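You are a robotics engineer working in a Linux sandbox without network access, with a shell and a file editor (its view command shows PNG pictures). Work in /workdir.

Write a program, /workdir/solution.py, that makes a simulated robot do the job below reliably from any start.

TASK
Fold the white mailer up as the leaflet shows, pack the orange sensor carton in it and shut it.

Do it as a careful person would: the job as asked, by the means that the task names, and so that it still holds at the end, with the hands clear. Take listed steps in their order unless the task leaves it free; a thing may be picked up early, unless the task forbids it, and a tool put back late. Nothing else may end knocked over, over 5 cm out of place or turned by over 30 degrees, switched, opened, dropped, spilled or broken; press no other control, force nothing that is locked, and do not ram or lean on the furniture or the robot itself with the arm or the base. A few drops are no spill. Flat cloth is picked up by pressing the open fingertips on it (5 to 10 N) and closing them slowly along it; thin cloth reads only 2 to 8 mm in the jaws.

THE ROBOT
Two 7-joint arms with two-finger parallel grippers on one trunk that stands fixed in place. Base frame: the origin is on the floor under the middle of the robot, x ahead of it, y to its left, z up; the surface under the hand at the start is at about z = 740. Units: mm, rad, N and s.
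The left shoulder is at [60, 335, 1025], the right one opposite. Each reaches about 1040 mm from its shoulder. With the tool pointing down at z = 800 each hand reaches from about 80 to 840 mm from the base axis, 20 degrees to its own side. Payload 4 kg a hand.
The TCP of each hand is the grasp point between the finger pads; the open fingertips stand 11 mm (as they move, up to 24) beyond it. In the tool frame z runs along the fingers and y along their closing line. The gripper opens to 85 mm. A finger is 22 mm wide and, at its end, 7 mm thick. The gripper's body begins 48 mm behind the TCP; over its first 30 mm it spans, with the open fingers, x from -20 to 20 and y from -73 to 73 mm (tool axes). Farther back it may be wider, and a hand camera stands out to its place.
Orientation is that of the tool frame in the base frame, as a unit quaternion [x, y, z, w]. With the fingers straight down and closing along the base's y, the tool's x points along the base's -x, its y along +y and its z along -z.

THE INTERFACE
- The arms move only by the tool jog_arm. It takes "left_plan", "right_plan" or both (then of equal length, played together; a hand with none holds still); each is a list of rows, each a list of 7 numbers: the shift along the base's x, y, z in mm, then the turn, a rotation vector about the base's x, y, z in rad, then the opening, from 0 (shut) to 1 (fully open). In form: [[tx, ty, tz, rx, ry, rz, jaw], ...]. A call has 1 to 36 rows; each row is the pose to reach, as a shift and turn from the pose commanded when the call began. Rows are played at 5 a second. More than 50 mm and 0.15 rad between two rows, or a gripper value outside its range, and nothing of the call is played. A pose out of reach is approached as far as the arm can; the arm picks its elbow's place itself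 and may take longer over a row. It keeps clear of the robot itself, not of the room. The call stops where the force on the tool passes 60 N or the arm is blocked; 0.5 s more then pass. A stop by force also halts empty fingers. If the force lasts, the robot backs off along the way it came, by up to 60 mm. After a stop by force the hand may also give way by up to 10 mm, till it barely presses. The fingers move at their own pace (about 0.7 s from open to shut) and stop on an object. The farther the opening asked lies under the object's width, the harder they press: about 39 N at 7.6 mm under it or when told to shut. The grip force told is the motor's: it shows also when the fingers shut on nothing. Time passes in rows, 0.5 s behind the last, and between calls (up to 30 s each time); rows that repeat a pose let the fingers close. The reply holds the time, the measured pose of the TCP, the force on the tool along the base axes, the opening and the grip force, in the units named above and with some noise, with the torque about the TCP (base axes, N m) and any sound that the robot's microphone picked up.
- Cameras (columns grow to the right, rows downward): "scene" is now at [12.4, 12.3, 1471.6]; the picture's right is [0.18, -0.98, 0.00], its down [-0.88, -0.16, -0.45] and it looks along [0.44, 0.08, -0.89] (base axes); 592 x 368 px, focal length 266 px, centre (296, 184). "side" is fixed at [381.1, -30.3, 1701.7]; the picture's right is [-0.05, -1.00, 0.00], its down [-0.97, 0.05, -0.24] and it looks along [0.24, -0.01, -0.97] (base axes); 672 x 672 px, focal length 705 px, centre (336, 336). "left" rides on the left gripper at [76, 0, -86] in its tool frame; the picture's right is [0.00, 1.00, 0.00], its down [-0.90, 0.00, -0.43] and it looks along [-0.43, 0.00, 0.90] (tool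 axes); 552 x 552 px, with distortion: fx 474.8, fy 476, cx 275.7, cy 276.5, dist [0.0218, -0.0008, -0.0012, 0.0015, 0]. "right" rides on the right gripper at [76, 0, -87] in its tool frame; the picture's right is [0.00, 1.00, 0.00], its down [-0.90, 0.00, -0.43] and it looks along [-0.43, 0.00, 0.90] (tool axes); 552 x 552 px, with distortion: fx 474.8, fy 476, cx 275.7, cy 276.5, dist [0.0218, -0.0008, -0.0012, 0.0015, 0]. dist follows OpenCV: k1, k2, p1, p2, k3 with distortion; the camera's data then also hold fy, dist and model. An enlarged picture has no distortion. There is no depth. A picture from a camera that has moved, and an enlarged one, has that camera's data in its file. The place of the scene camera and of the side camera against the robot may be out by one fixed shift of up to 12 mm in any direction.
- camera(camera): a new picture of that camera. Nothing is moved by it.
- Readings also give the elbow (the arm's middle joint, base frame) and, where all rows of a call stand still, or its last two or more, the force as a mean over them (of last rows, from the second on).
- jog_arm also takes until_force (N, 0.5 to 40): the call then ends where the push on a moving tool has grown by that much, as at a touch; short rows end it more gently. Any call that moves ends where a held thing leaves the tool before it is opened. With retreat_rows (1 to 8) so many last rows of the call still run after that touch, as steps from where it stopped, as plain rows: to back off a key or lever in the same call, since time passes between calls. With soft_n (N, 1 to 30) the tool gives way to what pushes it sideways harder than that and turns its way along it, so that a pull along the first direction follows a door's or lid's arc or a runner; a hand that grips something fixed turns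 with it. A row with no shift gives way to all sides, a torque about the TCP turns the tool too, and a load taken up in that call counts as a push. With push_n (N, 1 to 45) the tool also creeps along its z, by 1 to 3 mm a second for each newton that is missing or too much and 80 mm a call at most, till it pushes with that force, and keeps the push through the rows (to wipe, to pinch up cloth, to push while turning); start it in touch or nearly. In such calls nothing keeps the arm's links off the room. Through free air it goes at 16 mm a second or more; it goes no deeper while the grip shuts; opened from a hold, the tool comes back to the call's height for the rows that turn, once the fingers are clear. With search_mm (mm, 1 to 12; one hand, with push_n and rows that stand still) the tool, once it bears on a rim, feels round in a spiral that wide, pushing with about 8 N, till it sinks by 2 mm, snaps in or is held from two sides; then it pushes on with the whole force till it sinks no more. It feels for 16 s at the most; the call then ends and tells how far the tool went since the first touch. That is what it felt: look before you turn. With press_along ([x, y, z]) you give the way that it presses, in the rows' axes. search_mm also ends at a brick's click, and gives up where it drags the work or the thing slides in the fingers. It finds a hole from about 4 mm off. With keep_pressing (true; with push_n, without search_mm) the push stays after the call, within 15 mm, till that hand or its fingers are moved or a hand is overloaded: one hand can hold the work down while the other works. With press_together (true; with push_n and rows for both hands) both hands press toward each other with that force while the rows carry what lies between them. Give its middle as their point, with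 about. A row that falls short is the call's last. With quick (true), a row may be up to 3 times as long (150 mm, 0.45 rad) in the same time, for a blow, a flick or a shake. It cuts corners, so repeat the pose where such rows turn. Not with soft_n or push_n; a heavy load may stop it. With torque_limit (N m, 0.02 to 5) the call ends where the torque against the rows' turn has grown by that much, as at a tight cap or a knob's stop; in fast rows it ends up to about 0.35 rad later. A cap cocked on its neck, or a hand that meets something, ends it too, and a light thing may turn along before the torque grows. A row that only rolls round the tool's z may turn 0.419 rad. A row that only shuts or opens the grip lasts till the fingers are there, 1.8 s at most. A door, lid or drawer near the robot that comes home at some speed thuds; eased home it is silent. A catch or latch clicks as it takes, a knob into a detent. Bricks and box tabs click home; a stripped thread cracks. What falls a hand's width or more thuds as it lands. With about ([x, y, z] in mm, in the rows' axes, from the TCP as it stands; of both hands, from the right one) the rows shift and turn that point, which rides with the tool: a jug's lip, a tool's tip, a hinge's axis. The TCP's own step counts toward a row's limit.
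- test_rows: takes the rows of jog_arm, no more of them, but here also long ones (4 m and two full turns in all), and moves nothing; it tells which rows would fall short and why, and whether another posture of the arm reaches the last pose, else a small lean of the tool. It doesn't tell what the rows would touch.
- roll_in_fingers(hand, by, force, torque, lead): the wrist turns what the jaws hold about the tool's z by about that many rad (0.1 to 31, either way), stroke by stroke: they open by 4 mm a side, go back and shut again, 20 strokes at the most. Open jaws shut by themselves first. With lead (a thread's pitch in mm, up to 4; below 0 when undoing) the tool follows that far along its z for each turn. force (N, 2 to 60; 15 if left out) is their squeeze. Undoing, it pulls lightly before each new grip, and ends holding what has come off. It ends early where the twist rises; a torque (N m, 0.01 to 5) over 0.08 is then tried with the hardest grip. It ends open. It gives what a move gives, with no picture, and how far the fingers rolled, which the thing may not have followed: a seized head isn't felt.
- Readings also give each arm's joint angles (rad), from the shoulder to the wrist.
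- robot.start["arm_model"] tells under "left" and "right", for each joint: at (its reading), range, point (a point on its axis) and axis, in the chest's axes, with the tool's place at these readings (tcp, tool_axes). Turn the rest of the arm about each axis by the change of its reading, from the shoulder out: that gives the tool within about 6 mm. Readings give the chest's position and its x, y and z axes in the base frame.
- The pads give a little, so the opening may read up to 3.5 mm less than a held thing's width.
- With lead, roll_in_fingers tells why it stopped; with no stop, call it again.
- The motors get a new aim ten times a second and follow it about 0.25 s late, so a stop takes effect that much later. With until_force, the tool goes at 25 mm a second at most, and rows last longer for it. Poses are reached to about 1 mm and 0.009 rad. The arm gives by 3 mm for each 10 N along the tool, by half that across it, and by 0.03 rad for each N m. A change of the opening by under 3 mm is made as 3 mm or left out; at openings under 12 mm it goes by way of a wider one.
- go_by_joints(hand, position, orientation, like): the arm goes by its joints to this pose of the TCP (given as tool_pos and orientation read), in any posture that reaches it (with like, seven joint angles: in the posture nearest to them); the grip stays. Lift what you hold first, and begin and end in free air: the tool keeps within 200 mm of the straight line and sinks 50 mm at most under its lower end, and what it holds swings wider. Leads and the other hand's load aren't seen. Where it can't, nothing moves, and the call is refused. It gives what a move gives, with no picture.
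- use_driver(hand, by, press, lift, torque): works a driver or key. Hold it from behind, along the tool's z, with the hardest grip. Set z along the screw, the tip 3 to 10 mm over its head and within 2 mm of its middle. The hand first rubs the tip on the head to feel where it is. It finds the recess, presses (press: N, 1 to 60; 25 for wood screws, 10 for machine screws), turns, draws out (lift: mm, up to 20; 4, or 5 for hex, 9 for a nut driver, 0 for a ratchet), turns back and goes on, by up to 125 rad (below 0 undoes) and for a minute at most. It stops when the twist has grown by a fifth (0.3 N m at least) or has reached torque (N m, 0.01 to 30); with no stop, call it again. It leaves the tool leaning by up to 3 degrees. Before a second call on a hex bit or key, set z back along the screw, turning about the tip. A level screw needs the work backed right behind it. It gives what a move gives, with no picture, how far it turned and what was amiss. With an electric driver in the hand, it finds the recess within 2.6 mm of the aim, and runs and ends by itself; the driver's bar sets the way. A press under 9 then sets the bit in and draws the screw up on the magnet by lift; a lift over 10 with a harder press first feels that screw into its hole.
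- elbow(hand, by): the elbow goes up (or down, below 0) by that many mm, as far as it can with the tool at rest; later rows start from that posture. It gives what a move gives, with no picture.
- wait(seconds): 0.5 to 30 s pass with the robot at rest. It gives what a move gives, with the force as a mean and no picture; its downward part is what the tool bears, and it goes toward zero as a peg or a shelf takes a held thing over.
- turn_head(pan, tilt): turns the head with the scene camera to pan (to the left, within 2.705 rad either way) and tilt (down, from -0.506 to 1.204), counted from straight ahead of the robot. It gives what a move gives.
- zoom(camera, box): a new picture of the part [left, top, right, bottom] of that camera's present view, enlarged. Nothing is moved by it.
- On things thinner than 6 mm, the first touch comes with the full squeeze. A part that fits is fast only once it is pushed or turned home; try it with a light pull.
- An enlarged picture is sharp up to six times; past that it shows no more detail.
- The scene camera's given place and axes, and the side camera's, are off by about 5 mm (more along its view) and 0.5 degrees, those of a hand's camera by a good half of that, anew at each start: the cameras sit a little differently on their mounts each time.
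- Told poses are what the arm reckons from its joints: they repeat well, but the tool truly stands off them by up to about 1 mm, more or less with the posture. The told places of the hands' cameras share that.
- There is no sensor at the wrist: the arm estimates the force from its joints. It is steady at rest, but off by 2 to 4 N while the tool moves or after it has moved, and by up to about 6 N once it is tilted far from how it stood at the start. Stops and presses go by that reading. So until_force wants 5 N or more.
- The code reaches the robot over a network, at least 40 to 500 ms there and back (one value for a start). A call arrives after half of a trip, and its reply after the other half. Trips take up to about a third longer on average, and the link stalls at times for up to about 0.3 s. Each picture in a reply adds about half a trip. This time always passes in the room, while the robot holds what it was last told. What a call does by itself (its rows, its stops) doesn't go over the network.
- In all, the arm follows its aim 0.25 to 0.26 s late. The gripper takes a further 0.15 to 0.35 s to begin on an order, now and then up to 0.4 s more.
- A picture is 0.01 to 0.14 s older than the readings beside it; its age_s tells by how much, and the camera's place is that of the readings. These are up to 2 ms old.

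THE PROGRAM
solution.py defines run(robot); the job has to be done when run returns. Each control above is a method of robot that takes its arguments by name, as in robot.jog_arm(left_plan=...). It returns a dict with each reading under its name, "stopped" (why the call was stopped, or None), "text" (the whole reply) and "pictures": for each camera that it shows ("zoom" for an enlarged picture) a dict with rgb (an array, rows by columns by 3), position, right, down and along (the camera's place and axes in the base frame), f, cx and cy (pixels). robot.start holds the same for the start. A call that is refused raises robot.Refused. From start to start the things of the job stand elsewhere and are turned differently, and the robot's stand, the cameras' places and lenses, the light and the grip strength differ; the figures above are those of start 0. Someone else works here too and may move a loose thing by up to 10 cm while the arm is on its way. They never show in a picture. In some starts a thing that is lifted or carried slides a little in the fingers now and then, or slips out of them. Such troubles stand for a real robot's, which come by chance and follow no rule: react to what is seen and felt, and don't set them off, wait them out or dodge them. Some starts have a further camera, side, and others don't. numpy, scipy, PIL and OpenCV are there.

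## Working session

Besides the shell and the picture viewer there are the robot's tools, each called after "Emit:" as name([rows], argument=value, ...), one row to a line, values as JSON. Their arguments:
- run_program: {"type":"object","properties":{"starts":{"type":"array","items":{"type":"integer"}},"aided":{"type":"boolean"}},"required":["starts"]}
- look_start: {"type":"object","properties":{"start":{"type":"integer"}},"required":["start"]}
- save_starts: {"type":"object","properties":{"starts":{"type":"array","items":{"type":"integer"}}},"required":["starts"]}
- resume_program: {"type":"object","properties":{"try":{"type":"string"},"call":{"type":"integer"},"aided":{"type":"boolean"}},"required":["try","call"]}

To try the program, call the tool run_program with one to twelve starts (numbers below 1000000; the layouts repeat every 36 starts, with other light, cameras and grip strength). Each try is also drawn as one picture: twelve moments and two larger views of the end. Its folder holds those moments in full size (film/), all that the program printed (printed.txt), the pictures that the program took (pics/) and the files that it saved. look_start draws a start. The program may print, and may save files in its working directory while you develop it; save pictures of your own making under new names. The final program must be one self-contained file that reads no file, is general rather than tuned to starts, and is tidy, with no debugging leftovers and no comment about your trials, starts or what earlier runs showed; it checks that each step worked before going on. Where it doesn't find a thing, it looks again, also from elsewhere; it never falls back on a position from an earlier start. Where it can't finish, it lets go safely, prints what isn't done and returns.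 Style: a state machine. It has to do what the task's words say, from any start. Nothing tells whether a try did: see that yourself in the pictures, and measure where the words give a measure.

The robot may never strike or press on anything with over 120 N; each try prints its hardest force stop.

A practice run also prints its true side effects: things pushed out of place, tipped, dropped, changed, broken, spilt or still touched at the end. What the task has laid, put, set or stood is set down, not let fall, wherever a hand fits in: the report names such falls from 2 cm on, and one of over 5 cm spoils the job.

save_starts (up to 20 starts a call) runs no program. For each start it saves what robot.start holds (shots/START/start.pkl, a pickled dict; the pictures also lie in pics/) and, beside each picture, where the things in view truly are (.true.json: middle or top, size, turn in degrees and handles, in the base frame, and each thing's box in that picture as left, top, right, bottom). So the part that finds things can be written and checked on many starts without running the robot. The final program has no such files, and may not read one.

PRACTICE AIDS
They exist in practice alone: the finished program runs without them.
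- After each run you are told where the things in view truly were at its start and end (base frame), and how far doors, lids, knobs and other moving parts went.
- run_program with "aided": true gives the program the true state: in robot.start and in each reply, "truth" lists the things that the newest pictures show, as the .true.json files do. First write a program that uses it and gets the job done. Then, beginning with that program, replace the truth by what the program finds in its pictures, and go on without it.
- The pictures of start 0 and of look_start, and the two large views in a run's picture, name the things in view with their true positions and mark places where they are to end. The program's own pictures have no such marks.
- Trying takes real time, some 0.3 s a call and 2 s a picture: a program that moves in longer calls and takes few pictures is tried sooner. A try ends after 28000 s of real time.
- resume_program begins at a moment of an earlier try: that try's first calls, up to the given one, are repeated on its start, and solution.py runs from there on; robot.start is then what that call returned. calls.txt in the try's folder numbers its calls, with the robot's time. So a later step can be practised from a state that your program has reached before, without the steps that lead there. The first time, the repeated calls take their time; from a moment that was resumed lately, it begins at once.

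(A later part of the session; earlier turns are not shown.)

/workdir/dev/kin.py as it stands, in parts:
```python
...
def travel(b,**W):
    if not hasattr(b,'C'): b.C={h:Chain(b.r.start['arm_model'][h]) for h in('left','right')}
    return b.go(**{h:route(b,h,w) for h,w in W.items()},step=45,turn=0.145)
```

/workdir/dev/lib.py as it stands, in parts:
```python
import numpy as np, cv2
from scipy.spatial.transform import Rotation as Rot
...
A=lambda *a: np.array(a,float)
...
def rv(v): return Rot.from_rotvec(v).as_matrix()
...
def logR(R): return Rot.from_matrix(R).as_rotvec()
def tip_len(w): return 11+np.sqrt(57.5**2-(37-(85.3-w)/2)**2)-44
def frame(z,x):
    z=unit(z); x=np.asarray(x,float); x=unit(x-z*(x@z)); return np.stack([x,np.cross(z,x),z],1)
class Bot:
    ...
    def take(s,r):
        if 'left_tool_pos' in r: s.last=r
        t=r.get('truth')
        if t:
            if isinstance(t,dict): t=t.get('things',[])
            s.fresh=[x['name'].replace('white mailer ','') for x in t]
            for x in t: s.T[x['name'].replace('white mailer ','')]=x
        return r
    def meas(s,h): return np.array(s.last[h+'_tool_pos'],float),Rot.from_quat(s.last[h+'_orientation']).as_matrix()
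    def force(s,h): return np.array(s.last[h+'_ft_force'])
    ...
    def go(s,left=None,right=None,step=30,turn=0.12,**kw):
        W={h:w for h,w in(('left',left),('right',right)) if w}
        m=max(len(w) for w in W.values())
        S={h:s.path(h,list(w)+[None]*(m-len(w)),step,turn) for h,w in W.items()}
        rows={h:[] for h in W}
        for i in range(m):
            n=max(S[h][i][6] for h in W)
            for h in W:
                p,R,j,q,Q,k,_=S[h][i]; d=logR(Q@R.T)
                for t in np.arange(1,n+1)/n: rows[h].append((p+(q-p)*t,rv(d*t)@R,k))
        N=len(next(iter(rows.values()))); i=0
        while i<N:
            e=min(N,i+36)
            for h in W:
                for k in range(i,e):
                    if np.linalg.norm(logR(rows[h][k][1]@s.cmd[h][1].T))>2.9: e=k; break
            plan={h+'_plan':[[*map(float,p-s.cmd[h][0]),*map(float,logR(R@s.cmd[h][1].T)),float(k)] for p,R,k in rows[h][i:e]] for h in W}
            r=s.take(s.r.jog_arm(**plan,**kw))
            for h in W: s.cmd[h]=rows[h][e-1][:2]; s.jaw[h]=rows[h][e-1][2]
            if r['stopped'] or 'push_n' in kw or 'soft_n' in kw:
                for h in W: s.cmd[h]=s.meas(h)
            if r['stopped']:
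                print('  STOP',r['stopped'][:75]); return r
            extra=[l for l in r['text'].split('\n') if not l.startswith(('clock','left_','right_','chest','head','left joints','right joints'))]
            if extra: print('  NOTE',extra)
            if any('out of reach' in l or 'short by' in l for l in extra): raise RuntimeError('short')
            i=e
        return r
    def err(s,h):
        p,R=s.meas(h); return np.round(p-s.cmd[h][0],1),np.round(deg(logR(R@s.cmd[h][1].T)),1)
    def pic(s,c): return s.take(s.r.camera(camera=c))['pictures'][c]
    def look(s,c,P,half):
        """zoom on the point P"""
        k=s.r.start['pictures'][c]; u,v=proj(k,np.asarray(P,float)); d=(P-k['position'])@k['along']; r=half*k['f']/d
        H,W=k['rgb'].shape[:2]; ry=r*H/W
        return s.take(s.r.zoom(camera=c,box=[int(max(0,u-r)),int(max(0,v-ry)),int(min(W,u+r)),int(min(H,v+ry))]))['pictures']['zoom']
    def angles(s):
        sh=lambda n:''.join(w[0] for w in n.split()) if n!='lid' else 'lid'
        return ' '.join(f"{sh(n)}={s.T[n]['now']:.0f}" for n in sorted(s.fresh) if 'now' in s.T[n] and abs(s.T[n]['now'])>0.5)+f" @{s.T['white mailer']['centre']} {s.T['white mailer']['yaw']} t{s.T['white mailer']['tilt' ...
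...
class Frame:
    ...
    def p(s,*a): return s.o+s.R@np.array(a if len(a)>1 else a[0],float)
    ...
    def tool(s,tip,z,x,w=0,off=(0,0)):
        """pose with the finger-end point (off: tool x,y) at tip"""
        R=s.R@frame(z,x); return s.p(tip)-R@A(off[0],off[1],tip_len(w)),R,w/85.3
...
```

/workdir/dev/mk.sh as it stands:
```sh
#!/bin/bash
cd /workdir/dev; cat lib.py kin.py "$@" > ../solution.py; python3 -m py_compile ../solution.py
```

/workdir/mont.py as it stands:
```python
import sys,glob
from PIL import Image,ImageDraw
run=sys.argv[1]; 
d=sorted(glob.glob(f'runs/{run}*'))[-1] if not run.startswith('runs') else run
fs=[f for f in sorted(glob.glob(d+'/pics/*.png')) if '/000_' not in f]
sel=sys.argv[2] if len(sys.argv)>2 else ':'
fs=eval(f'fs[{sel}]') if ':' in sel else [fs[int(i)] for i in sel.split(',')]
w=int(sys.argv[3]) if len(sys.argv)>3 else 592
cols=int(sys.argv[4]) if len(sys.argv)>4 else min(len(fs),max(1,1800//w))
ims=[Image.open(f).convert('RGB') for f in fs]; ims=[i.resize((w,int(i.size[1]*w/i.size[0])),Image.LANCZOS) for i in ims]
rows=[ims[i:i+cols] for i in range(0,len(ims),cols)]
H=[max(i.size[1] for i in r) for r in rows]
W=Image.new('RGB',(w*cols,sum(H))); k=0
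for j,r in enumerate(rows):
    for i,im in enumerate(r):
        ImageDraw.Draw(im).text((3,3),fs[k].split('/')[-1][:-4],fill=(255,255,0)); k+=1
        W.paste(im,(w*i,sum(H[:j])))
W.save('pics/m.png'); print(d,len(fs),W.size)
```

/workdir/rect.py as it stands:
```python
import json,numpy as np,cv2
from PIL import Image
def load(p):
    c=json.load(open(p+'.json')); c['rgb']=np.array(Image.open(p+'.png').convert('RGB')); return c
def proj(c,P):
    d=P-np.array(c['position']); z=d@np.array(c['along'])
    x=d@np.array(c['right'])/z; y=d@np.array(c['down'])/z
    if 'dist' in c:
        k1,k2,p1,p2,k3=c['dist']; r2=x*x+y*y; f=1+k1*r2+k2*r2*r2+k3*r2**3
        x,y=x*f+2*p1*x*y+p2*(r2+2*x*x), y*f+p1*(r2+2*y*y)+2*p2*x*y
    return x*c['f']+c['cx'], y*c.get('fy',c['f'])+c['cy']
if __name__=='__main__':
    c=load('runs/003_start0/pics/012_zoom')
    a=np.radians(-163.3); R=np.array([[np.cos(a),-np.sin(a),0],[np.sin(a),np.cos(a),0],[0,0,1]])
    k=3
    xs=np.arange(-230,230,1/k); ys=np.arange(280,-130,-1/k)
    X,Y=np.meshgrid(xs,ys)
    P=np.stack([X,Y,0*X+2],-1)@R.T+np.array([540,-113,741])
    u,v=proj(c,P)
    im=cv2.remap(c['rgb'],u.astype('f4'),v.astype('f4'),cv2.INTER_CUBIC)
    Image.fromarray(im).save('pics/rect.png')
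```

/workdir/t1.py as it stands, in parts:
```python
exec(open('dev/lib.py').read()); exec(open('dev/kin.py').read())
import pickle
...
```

```bash
cd /workdir; cat > dev/e2.py <<'EOF'
def run(robot):
    b=Bot(robot); M=Frame(543,-116.4,rad(-163.7))
    print(robot.start.keys())
    zl=A(0,0,-1)
    L=lambda y,z:M.tool((0,y,z),zl,(0,-1,0),30,(-11,0))
    R0=lambda z,y=-28:M.tool((0,y,z),A(0,-0.64,-0.77),(0,1,0),60,(11,0))
    b.go(right=[R0(12),R0(12,35),R0(-3,35)],left=[L(-115,8)],step=6)
    print(b.force('right'),b.angles())
    b.go(left=[L(-51.5-52*np.cos(rad(k)),-8+52*np.sin(rad(k))) for k in range(15,66,10)],step=4); print(b.angles())
    for a in(90,105,120,135,150):
        pts=[L(-51.5-42*np.cos(rad(k))-1.5*np.sin(rad(k)),1.5+42*np.sin(rad(k))-1.5*np.cos(rad(k))) for k in np.linspace(70,a,5)]
        b.go(left=pts,step=6); print(a,b.err('left')[0],M.R.T@b.force('left'),b.angles())
        if a in(90,135): b.look('scene',M.p(0,-50,30),170)
        b.go(left=pts[::-1]+[L(-95,35)],step=10); print('  rel',b.angles())
    b.take(robot.wait(seconds=20)); print('wait',b.angles())
    b.look('scene',M.p(0,-50,30),170)
EOF
dev/mk.sh e2.py
```

```text
(no output)
```

Emit:
resume_program(try="runs/009_start0", call=14, aided=true)

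```text
start 0: the program crashed; ended at 34 s after 3 calls; force stops 0; side effects: none; picture: runs/010_start0/film.png
truly, at the start (base frame, mm): white mailer middle [540.0, -113.0, 741.0], turned -163.0 degrees; orange sensor carton middle [610.0, 83.0, 754.0], turned -105.0 degrees; white mailer inside top [541.0, -116.0, 743.0], turned -163.0 degrees; white mailer left front ear middle [621.0, -8.0, 741.0], turned to -0.0 degrees (shut 90.0, open 0.0); white mailer front wall middle [518.0, -37.0, 741.0], turned to 0.0 degrees (shut 90.0, open 0.0); white mailer right lid wing middle [492.0, -291.0, 741.0], turned to 0.0 degrees (shut 90.0, open 0.0); white mailer right back ear middle [460.0, -218.0, 741.0], turned to 0.0 degrees (shut 90.0, open 0.0); white mailer lid middle [585.0, -263.0, 741.0], turned to -0.0 degrees (shut 90.0, open 0.0); white mailer back wall middle [563.0, -188.0, 741.0], turned to -0.0 degrees (shut 90.0, open 0.0); white mailer right outer wall middle [429.0, -146.0, 741.0], turned to -0.0 degrees (shut 90.0, open 0.0); white mailer right front ear middle [415.0, -69.0, 741.0], turned to -0.0 degrees (shut 90.0, open 0.0); white mailer right wall top middle [399.0, -155.0, 741.0], turned to -0.0 degrees (shut 90.0, open 0.0); white mailer tuck flap middle [606.0, -333.0, 741.0], turned to -0.0 degrees (shut 90.0, open 0.0); white mailer right inner wall middle [371.0, -163.0, 741.0], turned to -0.0 degrees (shut 90.0, open 0.0); white mailer left outer wall middle [651.0, -79.0, 741.0], turned to -0.0 degrees (shut 90.0, open 0.0); white mailer left wall top middle [681.0, -71.0, 741.0], turned to -0.0 degrees (shut 90.0, open 0.0)
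truly, at the end (base frame, mm): white mailer middle [545.0, -124.0, 742.0], turned -163.0 degrees; orange sensor carton middle [610.0, 83.0, 754.0], turned -105.0 degrees; white mailer inside top [546.0, -128.0, 743.0], turned -163.0 degrees; white mailer front wall middle [523.0, -50.0, 749.0], turned to 15.5 degrees (shut 90.0, open 0.0); white mailer right front ear middle [421.0, -81.0, 749.0], turned to 0.1 degrees (shut 90.0, open 0.0); white mailer back wall middle [568.0, -200.0, 741.0], turned to 0.0 degrees (shut 90.0, open 0.0); white mailer left front ear middle [626.0, -20.0, 748.0], turned to 0.0 degrees (shut 90.0, open 0.0); white mailer right outer wall middle [434.0, -157.0, 742.0], turned to 0.3 degrees (shut 90.0, open 0.0); white mailer left outer wall middle [657.0, -91.0, 742.0], turned to 0.1 degrees (shut 90.0, open 0.0); white mailer right wall top middle [405.0, -166.0, 742.0], turned to -0.0 degrees (shut 90.0, open 0.0); white mailer right back ear middle [465.0, -229.0, 742.0], turned to 0.0 degrees (shut 90.0, open 0.0); white mailer left wall top middle [686.0, -83.0, 742.0], turned to -0.0 degrees (shut 90.0, open 0.0); white mailer left back ear middle [670.0, -168.0, 742.0], turned to 0.0 degrees (shut 90.0, open 0.0); white mailer right inner wall middle [376.0, -175.0, 742.0], turned to -0.0 degrees (shut 90.0, open 0.0); white mailer left inner wall middle [715.0, -74.0, 742.0], turned to -0.0 degrees (shut 90.0, open 0.0); white mailer lid middle [590.0, -274.0, 742.0], turned to 0.0 degrees (shut 90.0, open 0.0)
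truly, parts that move: white mailer left front ear turns from 90 (shut) to 0 (open) degrees: -0 at the start, -0 to -0 on the way, 0 at the end; white mailer front wall turns from 90 (shut) to 0 (open) degrees: 0 at the start, 0 to 41.2 on the way, 15.5 at the end; white mailer right lid wing turns from 90 (shut) to 0 (open) degrees: 0 at the start, 0 to 0 on the way, 0 at the end; white mailer right back ear turns from 90 (shut) to 0 (open) degrees: 0 at the start, 0 to 0 on the way, 0 at the end; white mailer lid turns from 90 (shut) to 0 (open) degrees: -0 at the start, -0 to -0 on the way, 0 at the end; white mailer back wall turns from 90 (shut) to 0 (open) degrees: -0 at the start, -0 to -0 on the way, 0 at the end; white mailer right outer wall turns from 90 (shut) to 0 (open) degrees: -0 at the start, -0 to 0.3 on the way, 0.3 at the end; white mailer right front ear turns from 90 (shut) to 0 (open) degrees: -0 at the start, -0 to 0.1 on the way, 0.1 at the end
dict_keys(['stopped', 'text', 'clock', 'left_tool_pos', 'left_orientation', 'left_ft_force', 'left_ft_torque', 'left_gripper_width', 'left_grip_force', 'left_joint angles', 'left_elbow', 'right_tool_pos', 'right_orientation', 'right_ft_force', 'right_ft_torque', 'right_gripper_width', 'right_grip_force', 'right_joint angles', 'right_elbow', 'chest position', 'chest axes', 'head pan, tilt', '5.58 times; it has an f, cx and cy of its own', 'truth', 'pictures', 'arm_model'])
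  STOP stopped in row 6 (right hand): the held thing left the tool; the commanded 
[ 0.2  0.  -0.1] fw=16 @[543.0, -116.0, 742.0] -164.0 t0
fw=16 @[545.0, -124.0, 742.0] -163.0 t0
90 [-0.5 -0.1 -0.2] [-1.5 -1.2  0.6] fw=16 @[545.0, -124.0, 742.0] -163.0 t0
Traceback (most recent call last):
  File "solution.py", line 143, in run
    if a in(90,135): b.look('scene',M.p(0,-50,30),170)
                     ~~~~~~^^^^^^^^^^^^^^^^^^^^^^^^^^^
  File "solution.py", line 69, in look
    k=s.r.start['pictures'][c]; u,v=proj(k,np.asarray(P,float)); d=(P-k['position'])@k['along']; r=half*k['f']/d
      ~~~~~~~~~~~~~~~~~~~~~^^^
KeyError: 'scene'
```

```bash
cd /workdir; python3 - <<'EOF'
s=open('dev/lib.py').read()
old=s[s.index("            for h in W: s.cmd[h]=rows[h][e-1][:2]"):s.index("            extra=[")]
new='''            if r['stopped']:
                m=re.search(r'row (\\d+)',r['stopped']); k=min(e-1,i+int(m.group(1))-1) if m else e-1
                for h in W:
                    a,Ra=s.cmd[h] if k==i else rows[h][k-1][:2]; c,Rc=rows[h][k][:2]; p,R=s.meas(h)
                    t=np.clip((p-a)@(c-a)/max((c-a)@(c-a),1e-6),-3,1)
                    s.cmd[h]=(a+(c-a)*t,rv(logR(Rc@Ra.T)*max(t,0))@Ra); s.jaw[h]=rows[h][k][2]
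                if 'held thing left' in r['stopped']: print('  (left the tool)',k,N); i=k; continue
                print('  STOP',r['stopped'][:90]); return r
            for h in W: s.cmd[h]=rows[h][e-1][:2]; s.jaw[h]=rows[h][e-1][2]
            if 'push_n' in kw or 'soft_n' in kw:
                for h in W: s.cmd[h]=s.meas(h)
'''
s=s.replace(old,new).replace("import numpy as np, cv2","import numpy as np, cv2, re")
s=s.replace("k=s.r.start['pictures'][c]; u,v","""k=s.cams.get(c)
        if k is None: k=s.pic(c)
        u,v""")
s=s.replace("s.T={}\n","s.T={}; s.cams={}\n").replace("        t=r.get('truth')\n","        s.cams.update({c:k for c,k in r.get('pictures',{}).items() if c in('scene','side')})\n        t=r.get('truth')\n")
s=s.replace("(P-k['position'])@k['along']","(P-k['position'])@np.array(k['along'])")
open('dev/lib.py','w').write(s)
EOF
dev/mk.sh e2.py
```

```text
(no output)
```

Emit:
resume_program(try="runs/009_start0", call=14, aided=true)

```text
start 0: the program ran to its end; ended at 86 s after 18 calls; force stops 0; side effects: mailer is still touched; picture: runs/011_start0/film.png
truly, at the start (base frame, mm): white mailer middle [540.0, -113.0, 741.0], turned -163.0 degrees; orange sensor carton middle [610.0, 83.0, 754.0], turned -105.0 degrees; white mailer inside top [541.0, -116.0, 743.0], turned -163.0 degrees; white mailer left front ear middle [621.0, -8.0, 741.0], turned to -0.0 degrees (shut 90.0, open 0.0); white mailer front wall middle [518.0, -37.0, 741.0], turned to 0.0 degrees (shut 90.0, open 0.0); white mailer right lid wing middle [492.0, -291.0, 741.0], turned to 0.0 degrees (shut 90.0, open 0.0); white mailer right back ear middle [460.0, -218.0, 741.0], turned to 0.0 degrees (shut 90.0, open 0.0); white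 mailer lid middle [585.0, -263.0, 741.0], turned to -0.0 degrees (shut 90.0, open 0.0); white mailer back wall middle [563.0, -188.0, 741.0], turned to -0.0 degrees (shut 90.0, open 0.0); white mailer right outer wall middle [429.0, -146.0, 741.0], turned to -0.0 degrees (shut 90.0, open 0.0); white mailer right front ear middle [415.0, -69.0, 741.0], turned to -0.0 degrees (shut 90.0, open 0.0); white mailer right wall top middle [399.0, -155.0, 741.0], turned to -0.0 degrees (shut 90.0, open 0.0); white mailer tuck flap middle [606.0, -333.0, 741.0], turned to -0.0 degrees (shut 90.0, open 0.0); white mailer right inner wall middle [371.0, -163.0, 741.0], turned to -0.0 degrees (shut 90.0, open 0.0); white mailer left outer wall middle [651.0, -79.0, 741.0], turned to -0.0 degrees (shut 90.0, open 0.0); white mailer left wall top middle [681.0, -71.0, 741.0], turned to -0.0 degrees (shut 90.0, open 0.0)
truly, at the end (base frame, mm): white mailer middle [544.0, -116.0, 741.0], turned -164.0 degrees; orange sensor carton middle [610.0, 83.0, 754.0], turned -105.0 degrees; white mailer inside top [545.0, -120.0, 743.0], turned -164.0 degrees; white mailer back wall middle [566.0, -192.0, 741.0], turned to 0.0 degrees (shut 90.0, open 0.0); white mailer front wall middle [528.0, -60.0, 768.0], turned to 75.9 degrees (shut 90.0, open 0.0); white mailer right back ear middle [463.0, -220.0, 742.0], turned to 0.1 degrees (shut 90.0, open 0.0); white mailer left back ear middle [669.0, -160.0, 742.0], turned to 0.0 degrees (shut 90.0, open 0.0); white mailer right front ear middle [424.0, -89.0, 766.0], turned to -4.4 degrees (shut 90.0, open 0.0); white mailer lid middle [588.0, -266.0, 742.0], turned to -0.0 degrees (shut 90.0, open 0.0); white mailer right outer wall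 middle [433.0, -148.0, 742.0], turned to 0.1 degrees (shut 90.0, open 0.0); white mailer left front ear middle [630.0, -28.0, 766.0], turned to -4.4 degrees (shut 90.0, open 0.0); white mailer left outer wall middle [655.0, -83.0, 742.0], turned to 0.0 degrees (shut 90.0, open 0.0); white mailer right wall top middle [403.0, -157.0, 742.0], turned to -0.0 degrees (shut 90.0, open 0.0); white mailer right lid wing middle [495.0, -294.0, 742.0], turned to -0.0 degrees (shut 90.0, open 0.0); white mailer left lid wing middle [681.0, -239.0, 742.0], turned to 0.0 degrees (shut 90.0, open 0.0); white mailer left wall top middle [685.0, -74.0, 742.0], turned to -0.0 degrees (shut 90.0, open 0.0)
truly, parts that move: white mailer left front ear turns from 90 (shut) to 0 (open) degrees: -0 at the start, -12.9 to -0 on the way, -4.4 at the end; white mailer front wall turns from 90 (shut) to 0 (open) degrees: 0 at the start, 0 to 141.9 on the way, 75.9 at the end; white mailer right lid wing turns from 90 (shut) to 0 (open) degrees: 0 at the start, 0 to 0 on the way, -0 at the end; white mailer right back ear turns from 90 (shut) to 0 (open) degrees: 0 at the start, 0 to 0.1 on the way, 0.1 at the end; white mailer lid turns from 90 (shut) to 0 (open) degrees: -0 at the start, -0 to -0 on the way, -0 at the end; white mailer back wall turns from 90 (shut) to 0 (open) degrees: -0 at the start, -0 to -0 on the way, 0 at the end; white mailer right outer wall turns from 90 (shut) to 0 (open) degrees: -0 at the start, -0 to 0.3 on the way, 0.1 at the end; white mailer right front ear turns from 90 (shut) to 0 (open) degrees: -0 at the start, -12.9 to 0.1 on the way, -4.4 at the end
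dict_keys(['stopped', 'text', 'clock', 'left_tool_pos', 'left_orientation', 'left_ft_force', 'left_ft_torque', 'left_gripper_width', 'left_grip_force', 'left_joint angles', 'left_elbow', 'right_tool_pos', 'right_orientation', 'right_ft_force', 'right_ft_torque', 'right_gripper_width', 'right_grip_force', 'right_joint angles', 'right_elbow', 'chest position', 'chest axes', 'head pan, tilt', '5.58 times; it has an f, cx and cy of its own', 'truth', 'pictures', 'arm_model'])
  (left the tool) 5 19
[-3.9 -2.5 23.4] fw=16 @[543.0, -116.0, 741.0] -164.0 t0
fw=66 @[543.0, -116.0, 741.0] -164.0 t0
90 [-0.4  1.8  0.8] [-1.3 -5.1  2.7] fw=89 @[543.0, -116.0, 741.0] -164.0 t0
  rel fw=45 @[543.0, -116.0, 741.0] -164.0 t0
105 [-1.1  1.3  0.1] [-1.3 -4.5  2.9] fw=104 @[543.0, -116.0, 741.0] -164.0 t0
  rel fw=52 @[543.0, -116.0, 741.0] -164.0 t0
120 [-1.4  1.1 -0.7] [-2.1 -5.3  1.4] fw=119 @[543.0, -116.0, 741.0] -164.0 t0
  rel fw=60 @[543.0, -116.0, 741.0] -164.0 t0
135 [-1.3  0.9  0.3] [-1.9 -7.2  2.6] fw=134 @[544.0, -116.0, 741.0] -164.0 t0
  rel fw=69 @[544.0, -116.0, 741.0] -164.0 t0
150 [-1.7  3.8  4.2] [  0.1 -12.7  11.2] fw=142 lfe=-13 rfe=-13 @[544.0, -116.0, 741.0] -164.0 t0
  rel fw=76 lfe=-4 rfe=-4 @[544.0, -116.0, 741.0] -164.0 t0
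wait fw=76 lfe=-4 rfe=-4 @[544.0, -116.0, 741.0] -164.0 t0
```

```bash
cd /workdir
cat > dev/e2.py <<'EOF'
def run(robot):
    b=Bot(robot); M=Frame(543,-116.4,rad(-163.7))
    zl=A(0,0,-1)
    L=lambda y,z:M.tool((0,y,z),zl,(0,-1,0),30,(-11,0))
    R0=lambda z,y=-28:M.tool((0,y,z),A(0,-0.64,-0.77),(0,1,0),60,(11,0))
    b.go(right=[R0(12),R0(12,35),R0(-3,35)],left=[L(-115,8)],step=6)
    b.go(left=[L(-51.5-52*np.cos(rad(k)),-8+52*np.sin(rad(k))) for k in range(15,66,10)],step=4); print(b.angles())
    for a,t in((120,0),(120,0),(120,0),(120,3),(120,10),(120,30),(138,10)):
        pts=[L(-51.5-42*np.cos(rad(k))-1.5*np.sin(rad(k)),1.5+42*np.sin(rad(k))-1.5*np.cos(rad(k))) for k in np.linspace(70,a,5)]
        b.go(left=pts,step=10); print(a,t,b.err('left')[0],M.R.T@b.force('left'),b.angles())
        if t: b.take(robot.wait(seconds=t)); print('   ',M.R.T@b.force('left'),b.angles())
        b.go(left=pts[::-1]+[L(-95,35)],step=10); print('  rel',b.angles())
    b.take(robot.wait(seconds=20)); print('wait',b.angles())
EOF
dev/mk.sh e2.py
```

```text
(no output)
```

Emit:
resume_program(try="runs/009_start0", call=14, aided=true)

```text
start 0: the program ran to its end; ended at 144 s after 22 calls; force stops 0; side effects: mailer is still touched; picture: runs/012_start0/film.png
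truly, at the start (base frame, mm): white mailer middle [540.0, -113.0, 741.0], turned -163.0 degrees; orange sensor carton middle [610.0, 83.0, 754.0], turned -105.0 degrees; white mailer inside top [541.0, -116.0, 743.0], turned -163.0 degrees; white mailer left front ear middle [621.0, -8.0, 741.0], turned to -0.0 degrees (shut 90.0, open 0.0); white mailer front wall middle [518.0, -37.0, 741.0], turned to 0.0 degrees (shut 90.0, open 0.0); white mailer right lid wing middle [492.0, -291.0, 741.0], turned to 0.0 degrees (shut 90.0, open 0.0); white mailer right back ear middle [460.0, -218.0, 741.0], turned to 0.0 degrees (shut 90.0, open 0.0); white mailer lid middle [585.0, -263.0, 741.0], turned to -0.0 degrees (shut 90.0, open 0.0); white mailer back wall middle [563.0, -188.0, 741.0], turned to -0.0 degrees (shut 90.0, open 0.0); white mailer right outer wall middle [429.0, -146.0, 741.0], turned to -0.0 degrees (shut 90.0, open 0.0); white mailer right front ear middle [415.0, -69.0, 741.0], turned to -0.0 degrees (shut 90.0, open 0.0); white mailer right wall top middle [399.0, -155.0, 741.0], turned to -0.0 degrees (shut 90.0, open 0.0); white mailer tuck flap middle [606.0, -333.0, 741.0], turned to -0.0 degrees (shut 90.0, open 0.0); white mailer right inner wall middle [371.0, -163.0, 741.0], turned to -0.0 degrees (shut 90.0, open 0.0); white mailer left outer wall middle [651.0, -79.0, 741.0], turned to -0.0 degrees (shut 90.0, open 0.0); white mailer left wall top middle [681.0, -71.0, 741.0], turned to -0.0 degrees (shut 90.0, open 0.0)
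truly, at the end (base frame, mm): white mailer middle [544.0, -116.0, 741.0], turned -164.0 degrees; orange sensor carton middle [610.0, 83.0, 754.0], turned -105.0 degrees; white mailer inside top [546.0, -120.0, 743.0], turned -164.0 degrees; white mailer back wall middle [567.0, -192.0, 741.0], turned to 0.0 degrees (shut 90.0, open 0.0); white mailer front wall middle [529.0, -62.0, 768.0], turned to 81.2 degrees (shut 90.0, open 0.0); white mailer right back ear middle [463.0, -220.0, 742.0], turned to 0.1 degrees (shut 90.0, open 0.0); white mailer left back ear middle [669.0, -160.0, 742.0], turned to 0.1 degrees (shut 90.0, open 0.0); white mailer lid middle [588.0, -266.0, 742.0], turned to -0.0 degrees (shut 90.0, open 0.0); white mailer right front ear middle [426.0, -92.0, 767.0], turned to -1.0 degrees (shut 90.0, open 0.0); white mailer right outer wall middle [433.0, -148.0, 742.0], turned to 0.1 degrees (shut 90.0, open 0.0); white mailer left front ear middle [632.0, -32.0, 767.0], turned to -1.0 degrees (shut 90.0, open 0.0); white mailer left outer wall middle [656.0, -83.0, 742.0], turned to 0.0 degrees (shut 90.0, open 0.0); white mailer right wall top middle [403.0, -157.0, 742.0], turned to -0.0 degrees (shut 90.0, open 0.0); white mailer right lid wing middle [495.0, -294.0, 742.0], turned to 0.0 degrees (shut 90.0, open 0.0); white mailer left lid wing middle [681.0, -239.0, 742.0], turned to 0.0 degrees (shut 90.0, open 0.0); white mailer left wall top middle [685.0, -75.0, 742.0], turned to -0.0 degrees (shut 90.0, open 0.0)
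truly, parts that move: white mailer left front ear turns from 90 (shut) to 0 (open) degrees: -0 at the start, -4.5 to -0 on the way, -1 at the end; white mailer front wall turns from 90 (shut) to 0 (open) degrees: 0 at the start, 0 to 136.8 on the way, 81.2 at the end; white mailer right lid wing turns from 90 (shut) to 0 (open) degrees: 0 at the start, 0 to 0 on the way, 0 at the end; white mailer right back ear turns from 90 (shut) to 0 (open) degrees: 0 at the start, 0 to 0.1 on the way, 0.1 at the end; white mailer lid turns from 90 (shut) to 0 (open) degrees: -0 at the start, -0 to -0 on the way, -0 at the end; white mailer back wall turns from 90 (shut) to 0 (open) degrees: -0 at the start, -0 to -0 on the way, 0 at the end; white mailer right outer wall turns from 90 (shut) to 0 (open) degrees: -0 at the start, -0 to 0.3 on the way, 0.1 at the end; white mailer right front ear turns from 90 (shut) to 0 (open) degrees: -0 at the start, -4.5 to 0.1 on the way, -1 at the end
  (left the tool) 5 19
fw=66 @[543.0, -116.0, 741.0] -164.0 t0
120 0 [-0.7  1.1  0.7] [-2.2 -5.6  1.9] fw=119 @[543.0, -116.0, 741.0] -164.0 t0
  rel fw=60 @[543.0, -116.0, 741.0] -164.0 t0
120 0 [-1.2  0.3 -0.7] [-1.1 -3.2  1.7] fw=120 @[543.0, -116.0, 741.0] -164.0 t0
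  rel fw=63 @[543.0, -116.0, 741.0] -164.0 t0
120 0 [-1.   0.9 -0.6] [-2.6 -5.1  0.1] fw=120 @[544.0, -116.0, 741.0] -164.0 t0
  rel fw=65 @[544.0, -116.0, 741.0] -164.0 t0
120 3 [-1.3  0.6 -0.3] [-1.8 -4.8  0.6] fw=120 @[544.0, -116.0, 741.0] -164.0 t0
    [-2.  -4.5  0.3] fw=120 @[544.0, -116.0, 741.0] -164.0 t0
  rel fw=69 @[544.0, -116.0, 741.0] -164.0 t0
120 10 [-1.1  0.4 -0.6] [-1.6 -5.2  1.1] fw=120 @[544.0, -116.0, 741.0] -164.0 t0
    [-2.3 -4.6  0.5] fw=121 @[544.0, -116.0, 741.0] -164.0 t0
  rel fw=71 @[544.0, -116.0, 741.0] -164.0 t0
120 30 [-1.3  0.6 -0.5] [-1.4 -6.8  0.1] fw=120 @[544.0, -116.0, 741.0] -164.0 t0
    [-1.5 -6.3  0. ] fw=120 @[544.0, -116.0, 741.0] -164.0 t0
  rel fw=71 @[544.0, -116.0, 741.0] -164.0 t0
138 10 [-1.4  1.4  0.6] [-0.1 -8.3  2.1] fw=136 lfe=-2 rfe=-2 @[544.0, -116.0, 741.0] -164.0 t0
    [-0.8 -7.2  1.5] fw=137 lfe=-4 rfe=-4 @[544.0, -116.0, 741.0] -164.0 t0
  rel fw=81 lfe=-1 rfe=-1 @[544.0, -116.0, 741.0] -164.0 t0
wait fw=81 lfe=-1 rfe=-1 @[544.0, -116.0, 741.0] -164.0 t0
```

```bash
cd /workdir
cat > lay.py <<'EOF'
import json,numpy as np,cv2,glob
from PIL import Image,ImageDraw
from rect import load,proj
k=0.33
xs=np.arange(1250,100,-1/k); ys=np.arange(650,-850,-1/k)
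Y,X=np.meshgrid(ys,xs); P=np.stack([X,Y,0*X+740],-1)
ims=[]
for s in range(36):
    c=load(f'shots/{s}/pics/000_scene')
    u,v=proj(c,P); im=cv2.remap(c['rgb'],u.astype('f4'),v.astype('f4'),cv2.INTER_LINEAR)
    im=Image.fromarray(im); ImageDraw.Draw(im).text((3,3),str(s),fill=(255,255,0)); ims.append(im)
    for f in glob.glob(f'shots/{s}/pics/*.true.json'):
        L=[t for t in json.load(open(f))['things'] if 'leaflet' in t['name']]
        if L: print(s,L[0]); break
w,h=ims[0].size
for n in range(3):
    W=Image.new('RGB',(w*4,h*3))
    for i in range(12): W.paste(ims[n*12+i],(w*(i%4),h*(i//4)))
    W.save(f'pics/lay{n}.png')
EOF
python3 lay.py
```

```text
2 {'name': 'mailer leaflet', 'centre': [863.0, 153.0, 873.0], 'size': [420.0, 193.0, 265.0], 'yaw': -47.0, 'tilt': 0, 'foot_top_z': [740.0, 1005.0], 'box': [235, 0, 480, 208]}
9 {'name': 'mailer leaflet', 'centre': [777.0, 366.0, 873.0], 'size': [420.0, 193.0, 265.0], 'yaw': -43.0, 'tilt': 0, 'foot_top_z': [740.0, 1005.0], 'box': [384, 0, 672, 401]}
12 {'name': 'mailer leaflet', 'centre': [873.0, 124.0, 873.0], 'size': [420.0, 193.0, 265.0], 'yaw': -43.0, 'tilt': 0, 'foot_top_z': [740.0, 1005.0], 'box': [184, 0, 624, 210]}
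14 {'name': 'mailer leaflet', 'centre': [841.0, 152.0, 873.0], 'size': [420.0, 193.0, 265.0], 'yaw': -46.0, 'tilt': 0, 'foot_top_z': [740.0, 1005.0], 'box': [384, 0, 672, 372]}
16 {'name': 'mailer leaflet', 'centre': [821.0, -196.0, 873.0], 'size': [420.0, 193.0, 265.0], 'yaw': -90.0, 'tilt': 0, 'foot_top_z': [740.0, 1005.0], 'box': [179, 0, 505, 205]}
19 {'name': 'mailer leaflet', 'centre': [743.0, 279.0, 873.0], 'size': [420.0, 193.0, 265.0], 'yaw': -38.0, 'tilt': 0, 'foot_top_z': [740.0, 1005.0], 'box': [166, 0, 486, 195]}
30 {'name': 'mailer leaflet', 'centre': [788.0, 214.0, 873.0], 'size': [420.0, 193.0, 265.0], 'yaw': -44.0, 'tilt': 0, 'foot_top_z': [740.0, 1005.0], 'box': [301, 0, 672, 310]}
33 {'name': 'mailer leaflet', 'centre': [737.0, -35.0, 873.0], 'size': [420.0, 193.0, 265.0], 'yaw': -98.0, 'tilt': 0, 'foot_top_z': [740.0, 1005.0], 'box': [196, 0, 586, 189]}
34 {'name': 'mailer leaflet', 'centre': [785.0, 239.0, 873.0], 'size': [420.0, 193.0, 265.0], 'yaw': -36.0, 'tilt': 0, 'foot_top_z': [740.0, 1005.0], 'box': [0, 0, 433, 253]}
35 {'name': 'mailer leaflet', 'centre': [740.0, -240.0, 873.0], 'size': [420.0, 193.0, 265.0], 'yaw': -98.0, 'tilt': 0, 'foot_top_z': [740.0, 1005.0], 'box': [252, 0, 633, 203]}
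```

View /workdir/pics/lay1.png

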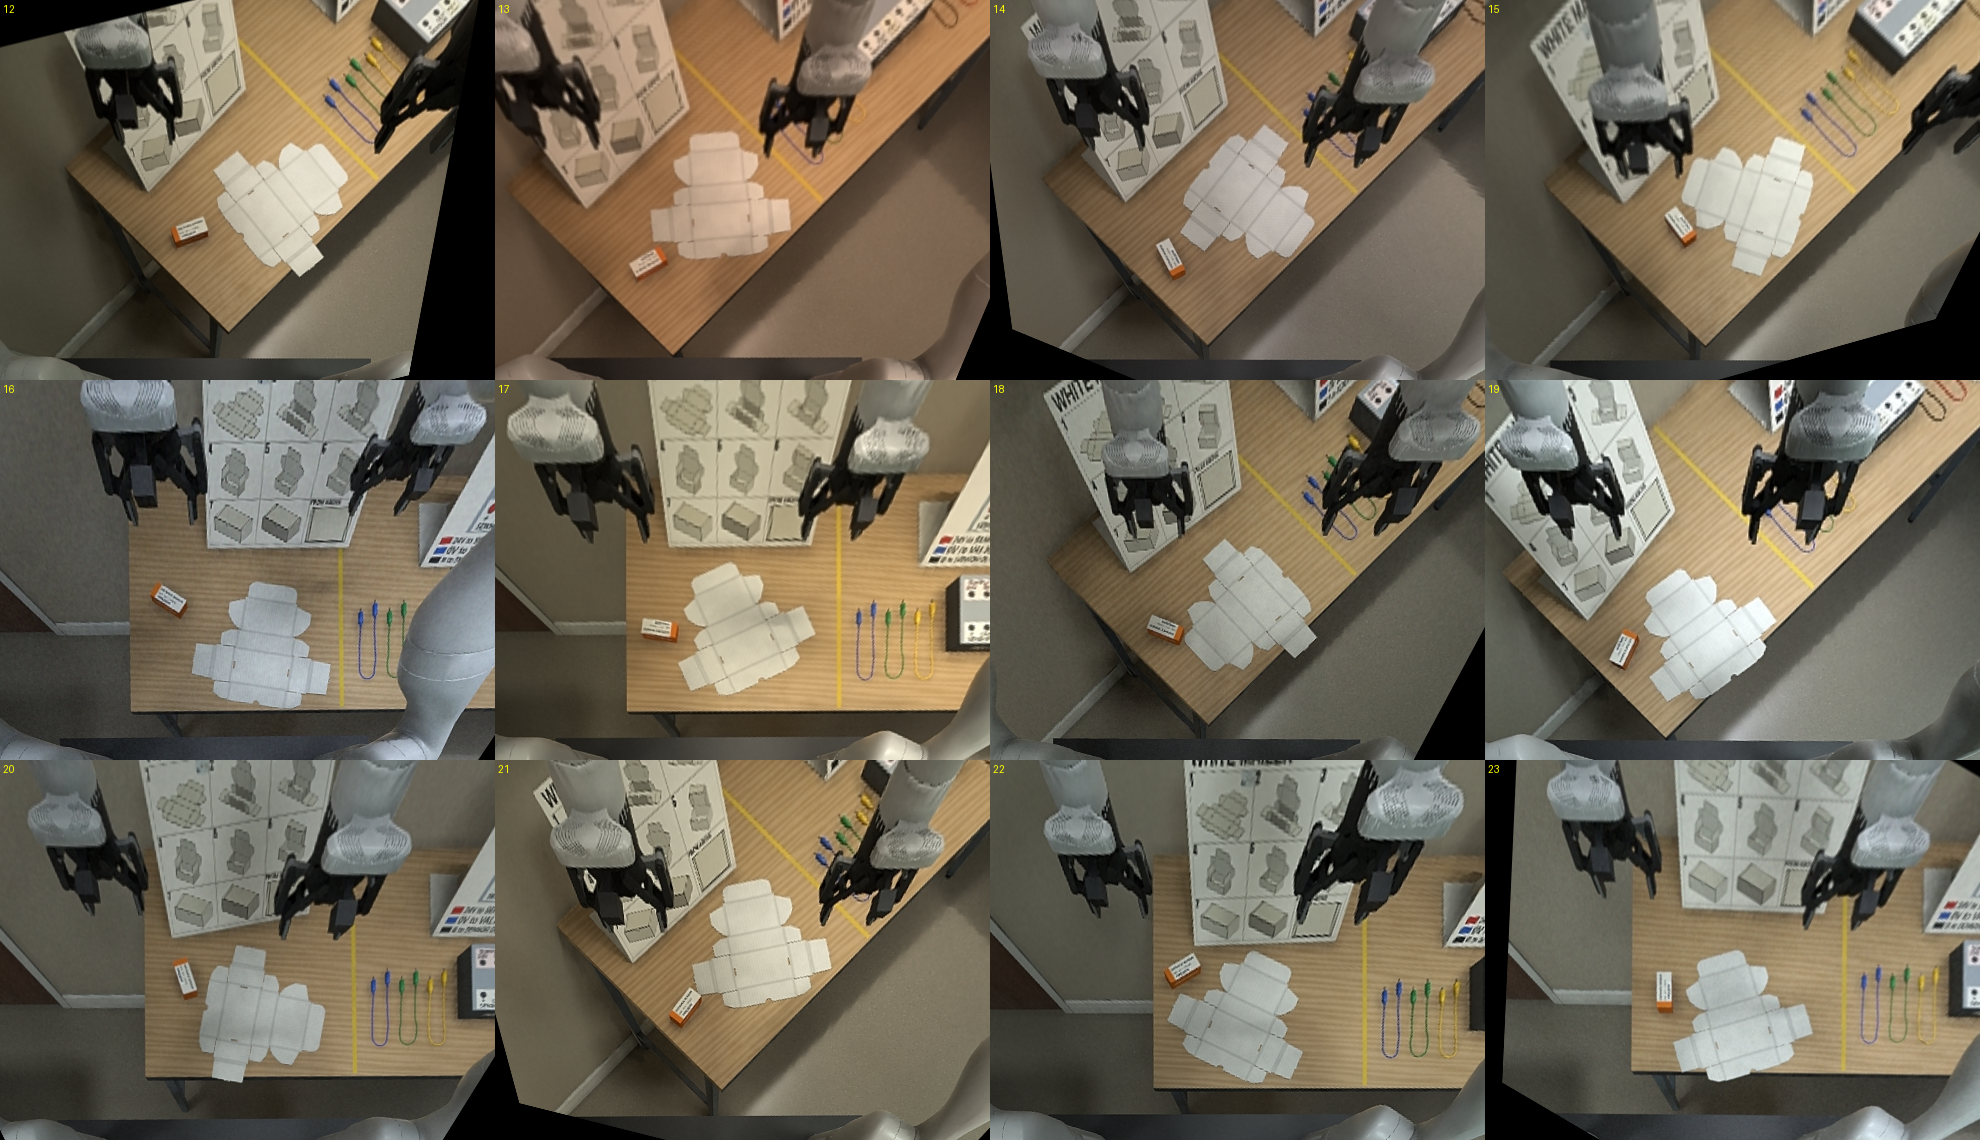

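```bash
cd /workdir
cat > dev/e3.py <<'EOF'
import pickle
def run(robot):
    b=Bot(robot); out=[]
    P=A(520,-40,1050)
    Lw=(A(500,350,1050),b.cmd['left'][1],1)
    for x,js in(((0,0,1),(1,0.45,0)),((1,0,0),(0,))):
        R=frame((0,1,0),x)
        travel(b,right=(P,R,js[0]),left=Lw)
        for j in js:
            b.go(right=[(P,R,j)]*5)
            k=b.look('side',P-A(0,90,0),140); out.append((k,b.meas('right'),b.last['right_gripper_width']))
    pickle.dump(out,open('hand.pkl','wb'))
EOF
dev/mk.sh e3.py
```

```text
(no output)
```

Emit:
run_program(starts=[0])

```text
start 0: the program ran to its end; ended at 17 s after 10 calls; force stops 0; side effects: none; picture: runs/013_start0/film.png
truly, at the start (base frame, mm): white mailer middle [540.0, -113.0, 741.0], turned -163.0 degrees; orange sensor carton middle [610.0, 83.0, 754.0], turned -105.0 degrees; white mailer inside top [541.0, -116.0, 743.0], turned -163.0 degrees; white mailer left front ear middle [621.0, -8.0, 741.0], turned to -0.0 degrees (shut 90.0, open 0.0); white mailer front wall middle [518.0, -37.0, 741.0], turned to 0.0 degrees (shut 90.0, open 0.0); white mailer right lid wing middle [492.0, -291.0, 741.0], turned to 0.0 degrees (shut 90.0, open 0.0); white mailer right back ear middle [460.0, -218.0, 741.0], turned to 0.0 degrees (shut 90.0, open 0.0); white mailer lid middle [585.0, -263.0, 741.0], turned to -0.0 degrees (shut 90.0, open 0.0); white mailer back wall middle [563.0, -188.0, 741.0], turned to -0.0 degrees (shut 90.0, open 0.0); white mailer right outer wall middle [429.0, -146.0, 741.0], turned to -0.0 degrees (shut 90.0, open 0.0); white mailer right front ear middle [415.0, -69.0, 741.0], turned to -0.0 degrees (shut 90.0, open 0.0); white mailer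 right wall top middle [399.0, -155.0, 741.0], turned to -0.0 degrees (shut 90.0, open 0.0); white mailer tuck flap middle [606.0, -333.0, 741.0], turned to -0.0 degrees (shut 90.0, open 0.0); white mailer right inner wall middle [371.0, -163.0, 741.0], turned to -0.0 degrees (shut 90.0, open 0.0); white mailer left outer wall middle [651.0, -79.0, 741.0], turned to -0.0 degrees (shut 90.0, open 0.0); white mailer left wall top middle [681.0, -71.0, 741.0], turned to -0.0 degrees (shut 90.0, open 0.0)
truly, at the end (base frame, mm): white mailer middle [540.0, -113.0, 741.0], turned -163.0 degrees; orange sensor carton middle [610.0, 83.0, 754.0], turned -105.0 degrees; white mailer inside top [541.0, -116.0, 743.0], turned -163.0 degrees; white mailer front wall middle [518.0, -37.0, 741.0], turned to 0.0 degrees (shut 90.0, open 0.0); white mailer left front ear middle [621.0, -8.0, 741.0], turned to -0.0 degrees (shut 90.0, open 0.0); white mailer right front ear middle [415.0, -69.0, 741.0], turned to -0.0 degrees (shut 90.0, open 0.0); white mailer left outer wall middle [651.0, -79.0, 741.0], turned to -0.0 degrees (shut 90.0, open 0.0); white mailer right outer wall middle [429.0, -146.0, 741.0], turned to -0.0 degrees (shut 90.0, open 0.0); white mailer back wall middle [563.0, -188.0, 741.0], turned to -0.0 degrees (shut 90.0, open 0.0); white mailer left wall top middle [681.0, -71.0, 741.0], turned to -0.0 degrees (shut 90.0, open 0.0); white mailer right wall top middle [399.0, -155.0, 741.0], turned to -0.0 degrees (shut 90.0, open 0.0); white mailer left back ear middle [665.0, -156.0, 741.0], turned to 0.0 degrees (shut 90.0, open 0.0); white mailer right back ear middle [460.0, -218.0, 741.0], turned to 0.0 degrees (shut 90.0, open 0.0); white mailer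 left inner wall middle [710.0, -62.0, 741.0], turned to -0.0 degrees (shut 90.0, open 0.0); white mailer right inner wall middle [371.0, -163.0, 741.0], turned to -0.0 degrees (shut 90.0, open 0.0); white mailer lid middle [585.0, -263.0, 741.0], turned to -0.0 degrees (shut 90.0, open 0.0)
truly, parts that move: white mailer left front ear turns from 90 (shut) to 0 (open) degrees: -0 at the start, -0 to -0 on the way, -0 at the end; white mailer front wall turns from 90 (shut) to 0 (open) degrees: 0 at the start, 0 to 0 on the way, 0 at the end; white mailer right lid wing turns from 90 (shut) to 0 (open) degrees: 0 at the start, 0 to 0 on the way, 0 at the end; white mailer right back ear turns from 90 (shut) to 0 (open) degrees: 0 at the start, 0 to 0 on the way, 0 at the end; white mailer lid turns from 90 (shut) to 0 (open) degrees: -0 at the start, -0 to -0 on the way, -0 at the end; white mailer back wall turns from 90 (shut) to 0 (open) degrees: -0 at the start, -0 to -0 on the way, -0 at the end; white mailer right outer wall turns from 90 (shut) to 0 (open) degrees: -0 at the start, -0 to -0 on the way, -0 at the end; white mailer right front ear turns from 90 (shut) to 0 (open) degrees: -0 at the start, -0 to -0 on the way, -0 at the end
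```

```bash
cd /workdir; cat > t2.py <<'EOF'
import pickle,numpy as np,cv2
from PIL import Image,ImageDraw
from rect import proj
out=pickle.load(open('runs/013_start0/hand.pkl','rb'))
k=2.6; ims=[]
for i,(c,(p,R),w) in enumerate(out):
    zs=np.arange(-240,45,1/k); ys=np.arange(-105,105,1/k)
    Z,Y=np.meshgrid(zs,ys)
    P=p+Z[...,None]*R[:,2]+Y[...,None]*R[:,1 if i<3 else 0]
    u,v=proj(c,P); im=cv2.remap(c['rgb'],u.astype('f4'),v.astype('f4'),cv2.INTER_CUBIC)
    im=Image.fromarray((255*(im/255.)**0.6).astype('u1')); d=ImageDraw.Draw(im)
    for z in range(-240,41,20): d.line([((z+240)*k,0),((z+240)*k,im.size[1])],fill=(0,255,255) if z%100==0 else (0,110,110)); d.text(((z+240)*k+2,0),str(z),fill=(255,255,0))
    for y in range(-100,101,20): d.line([(0,(y+105)*k),(im.size[0],(y+105)*k)],fill=(0,255,255) if y==0 else (0,110,110)); d.text((0,(y+105)*k),str(y),fill=(255,255,0))
    ims.append(im); print(w)
w,h=ims[0].size; W=Image.new('RGB',(2*w,2*h))
for i,im in enumerate(ims): W.paste(im,(w*(i%2),h*(i//2)))
W.save('pics/m.png')
EOF
python3 t2.py
```

```text
85.3
38.0
0.0
0.0
```

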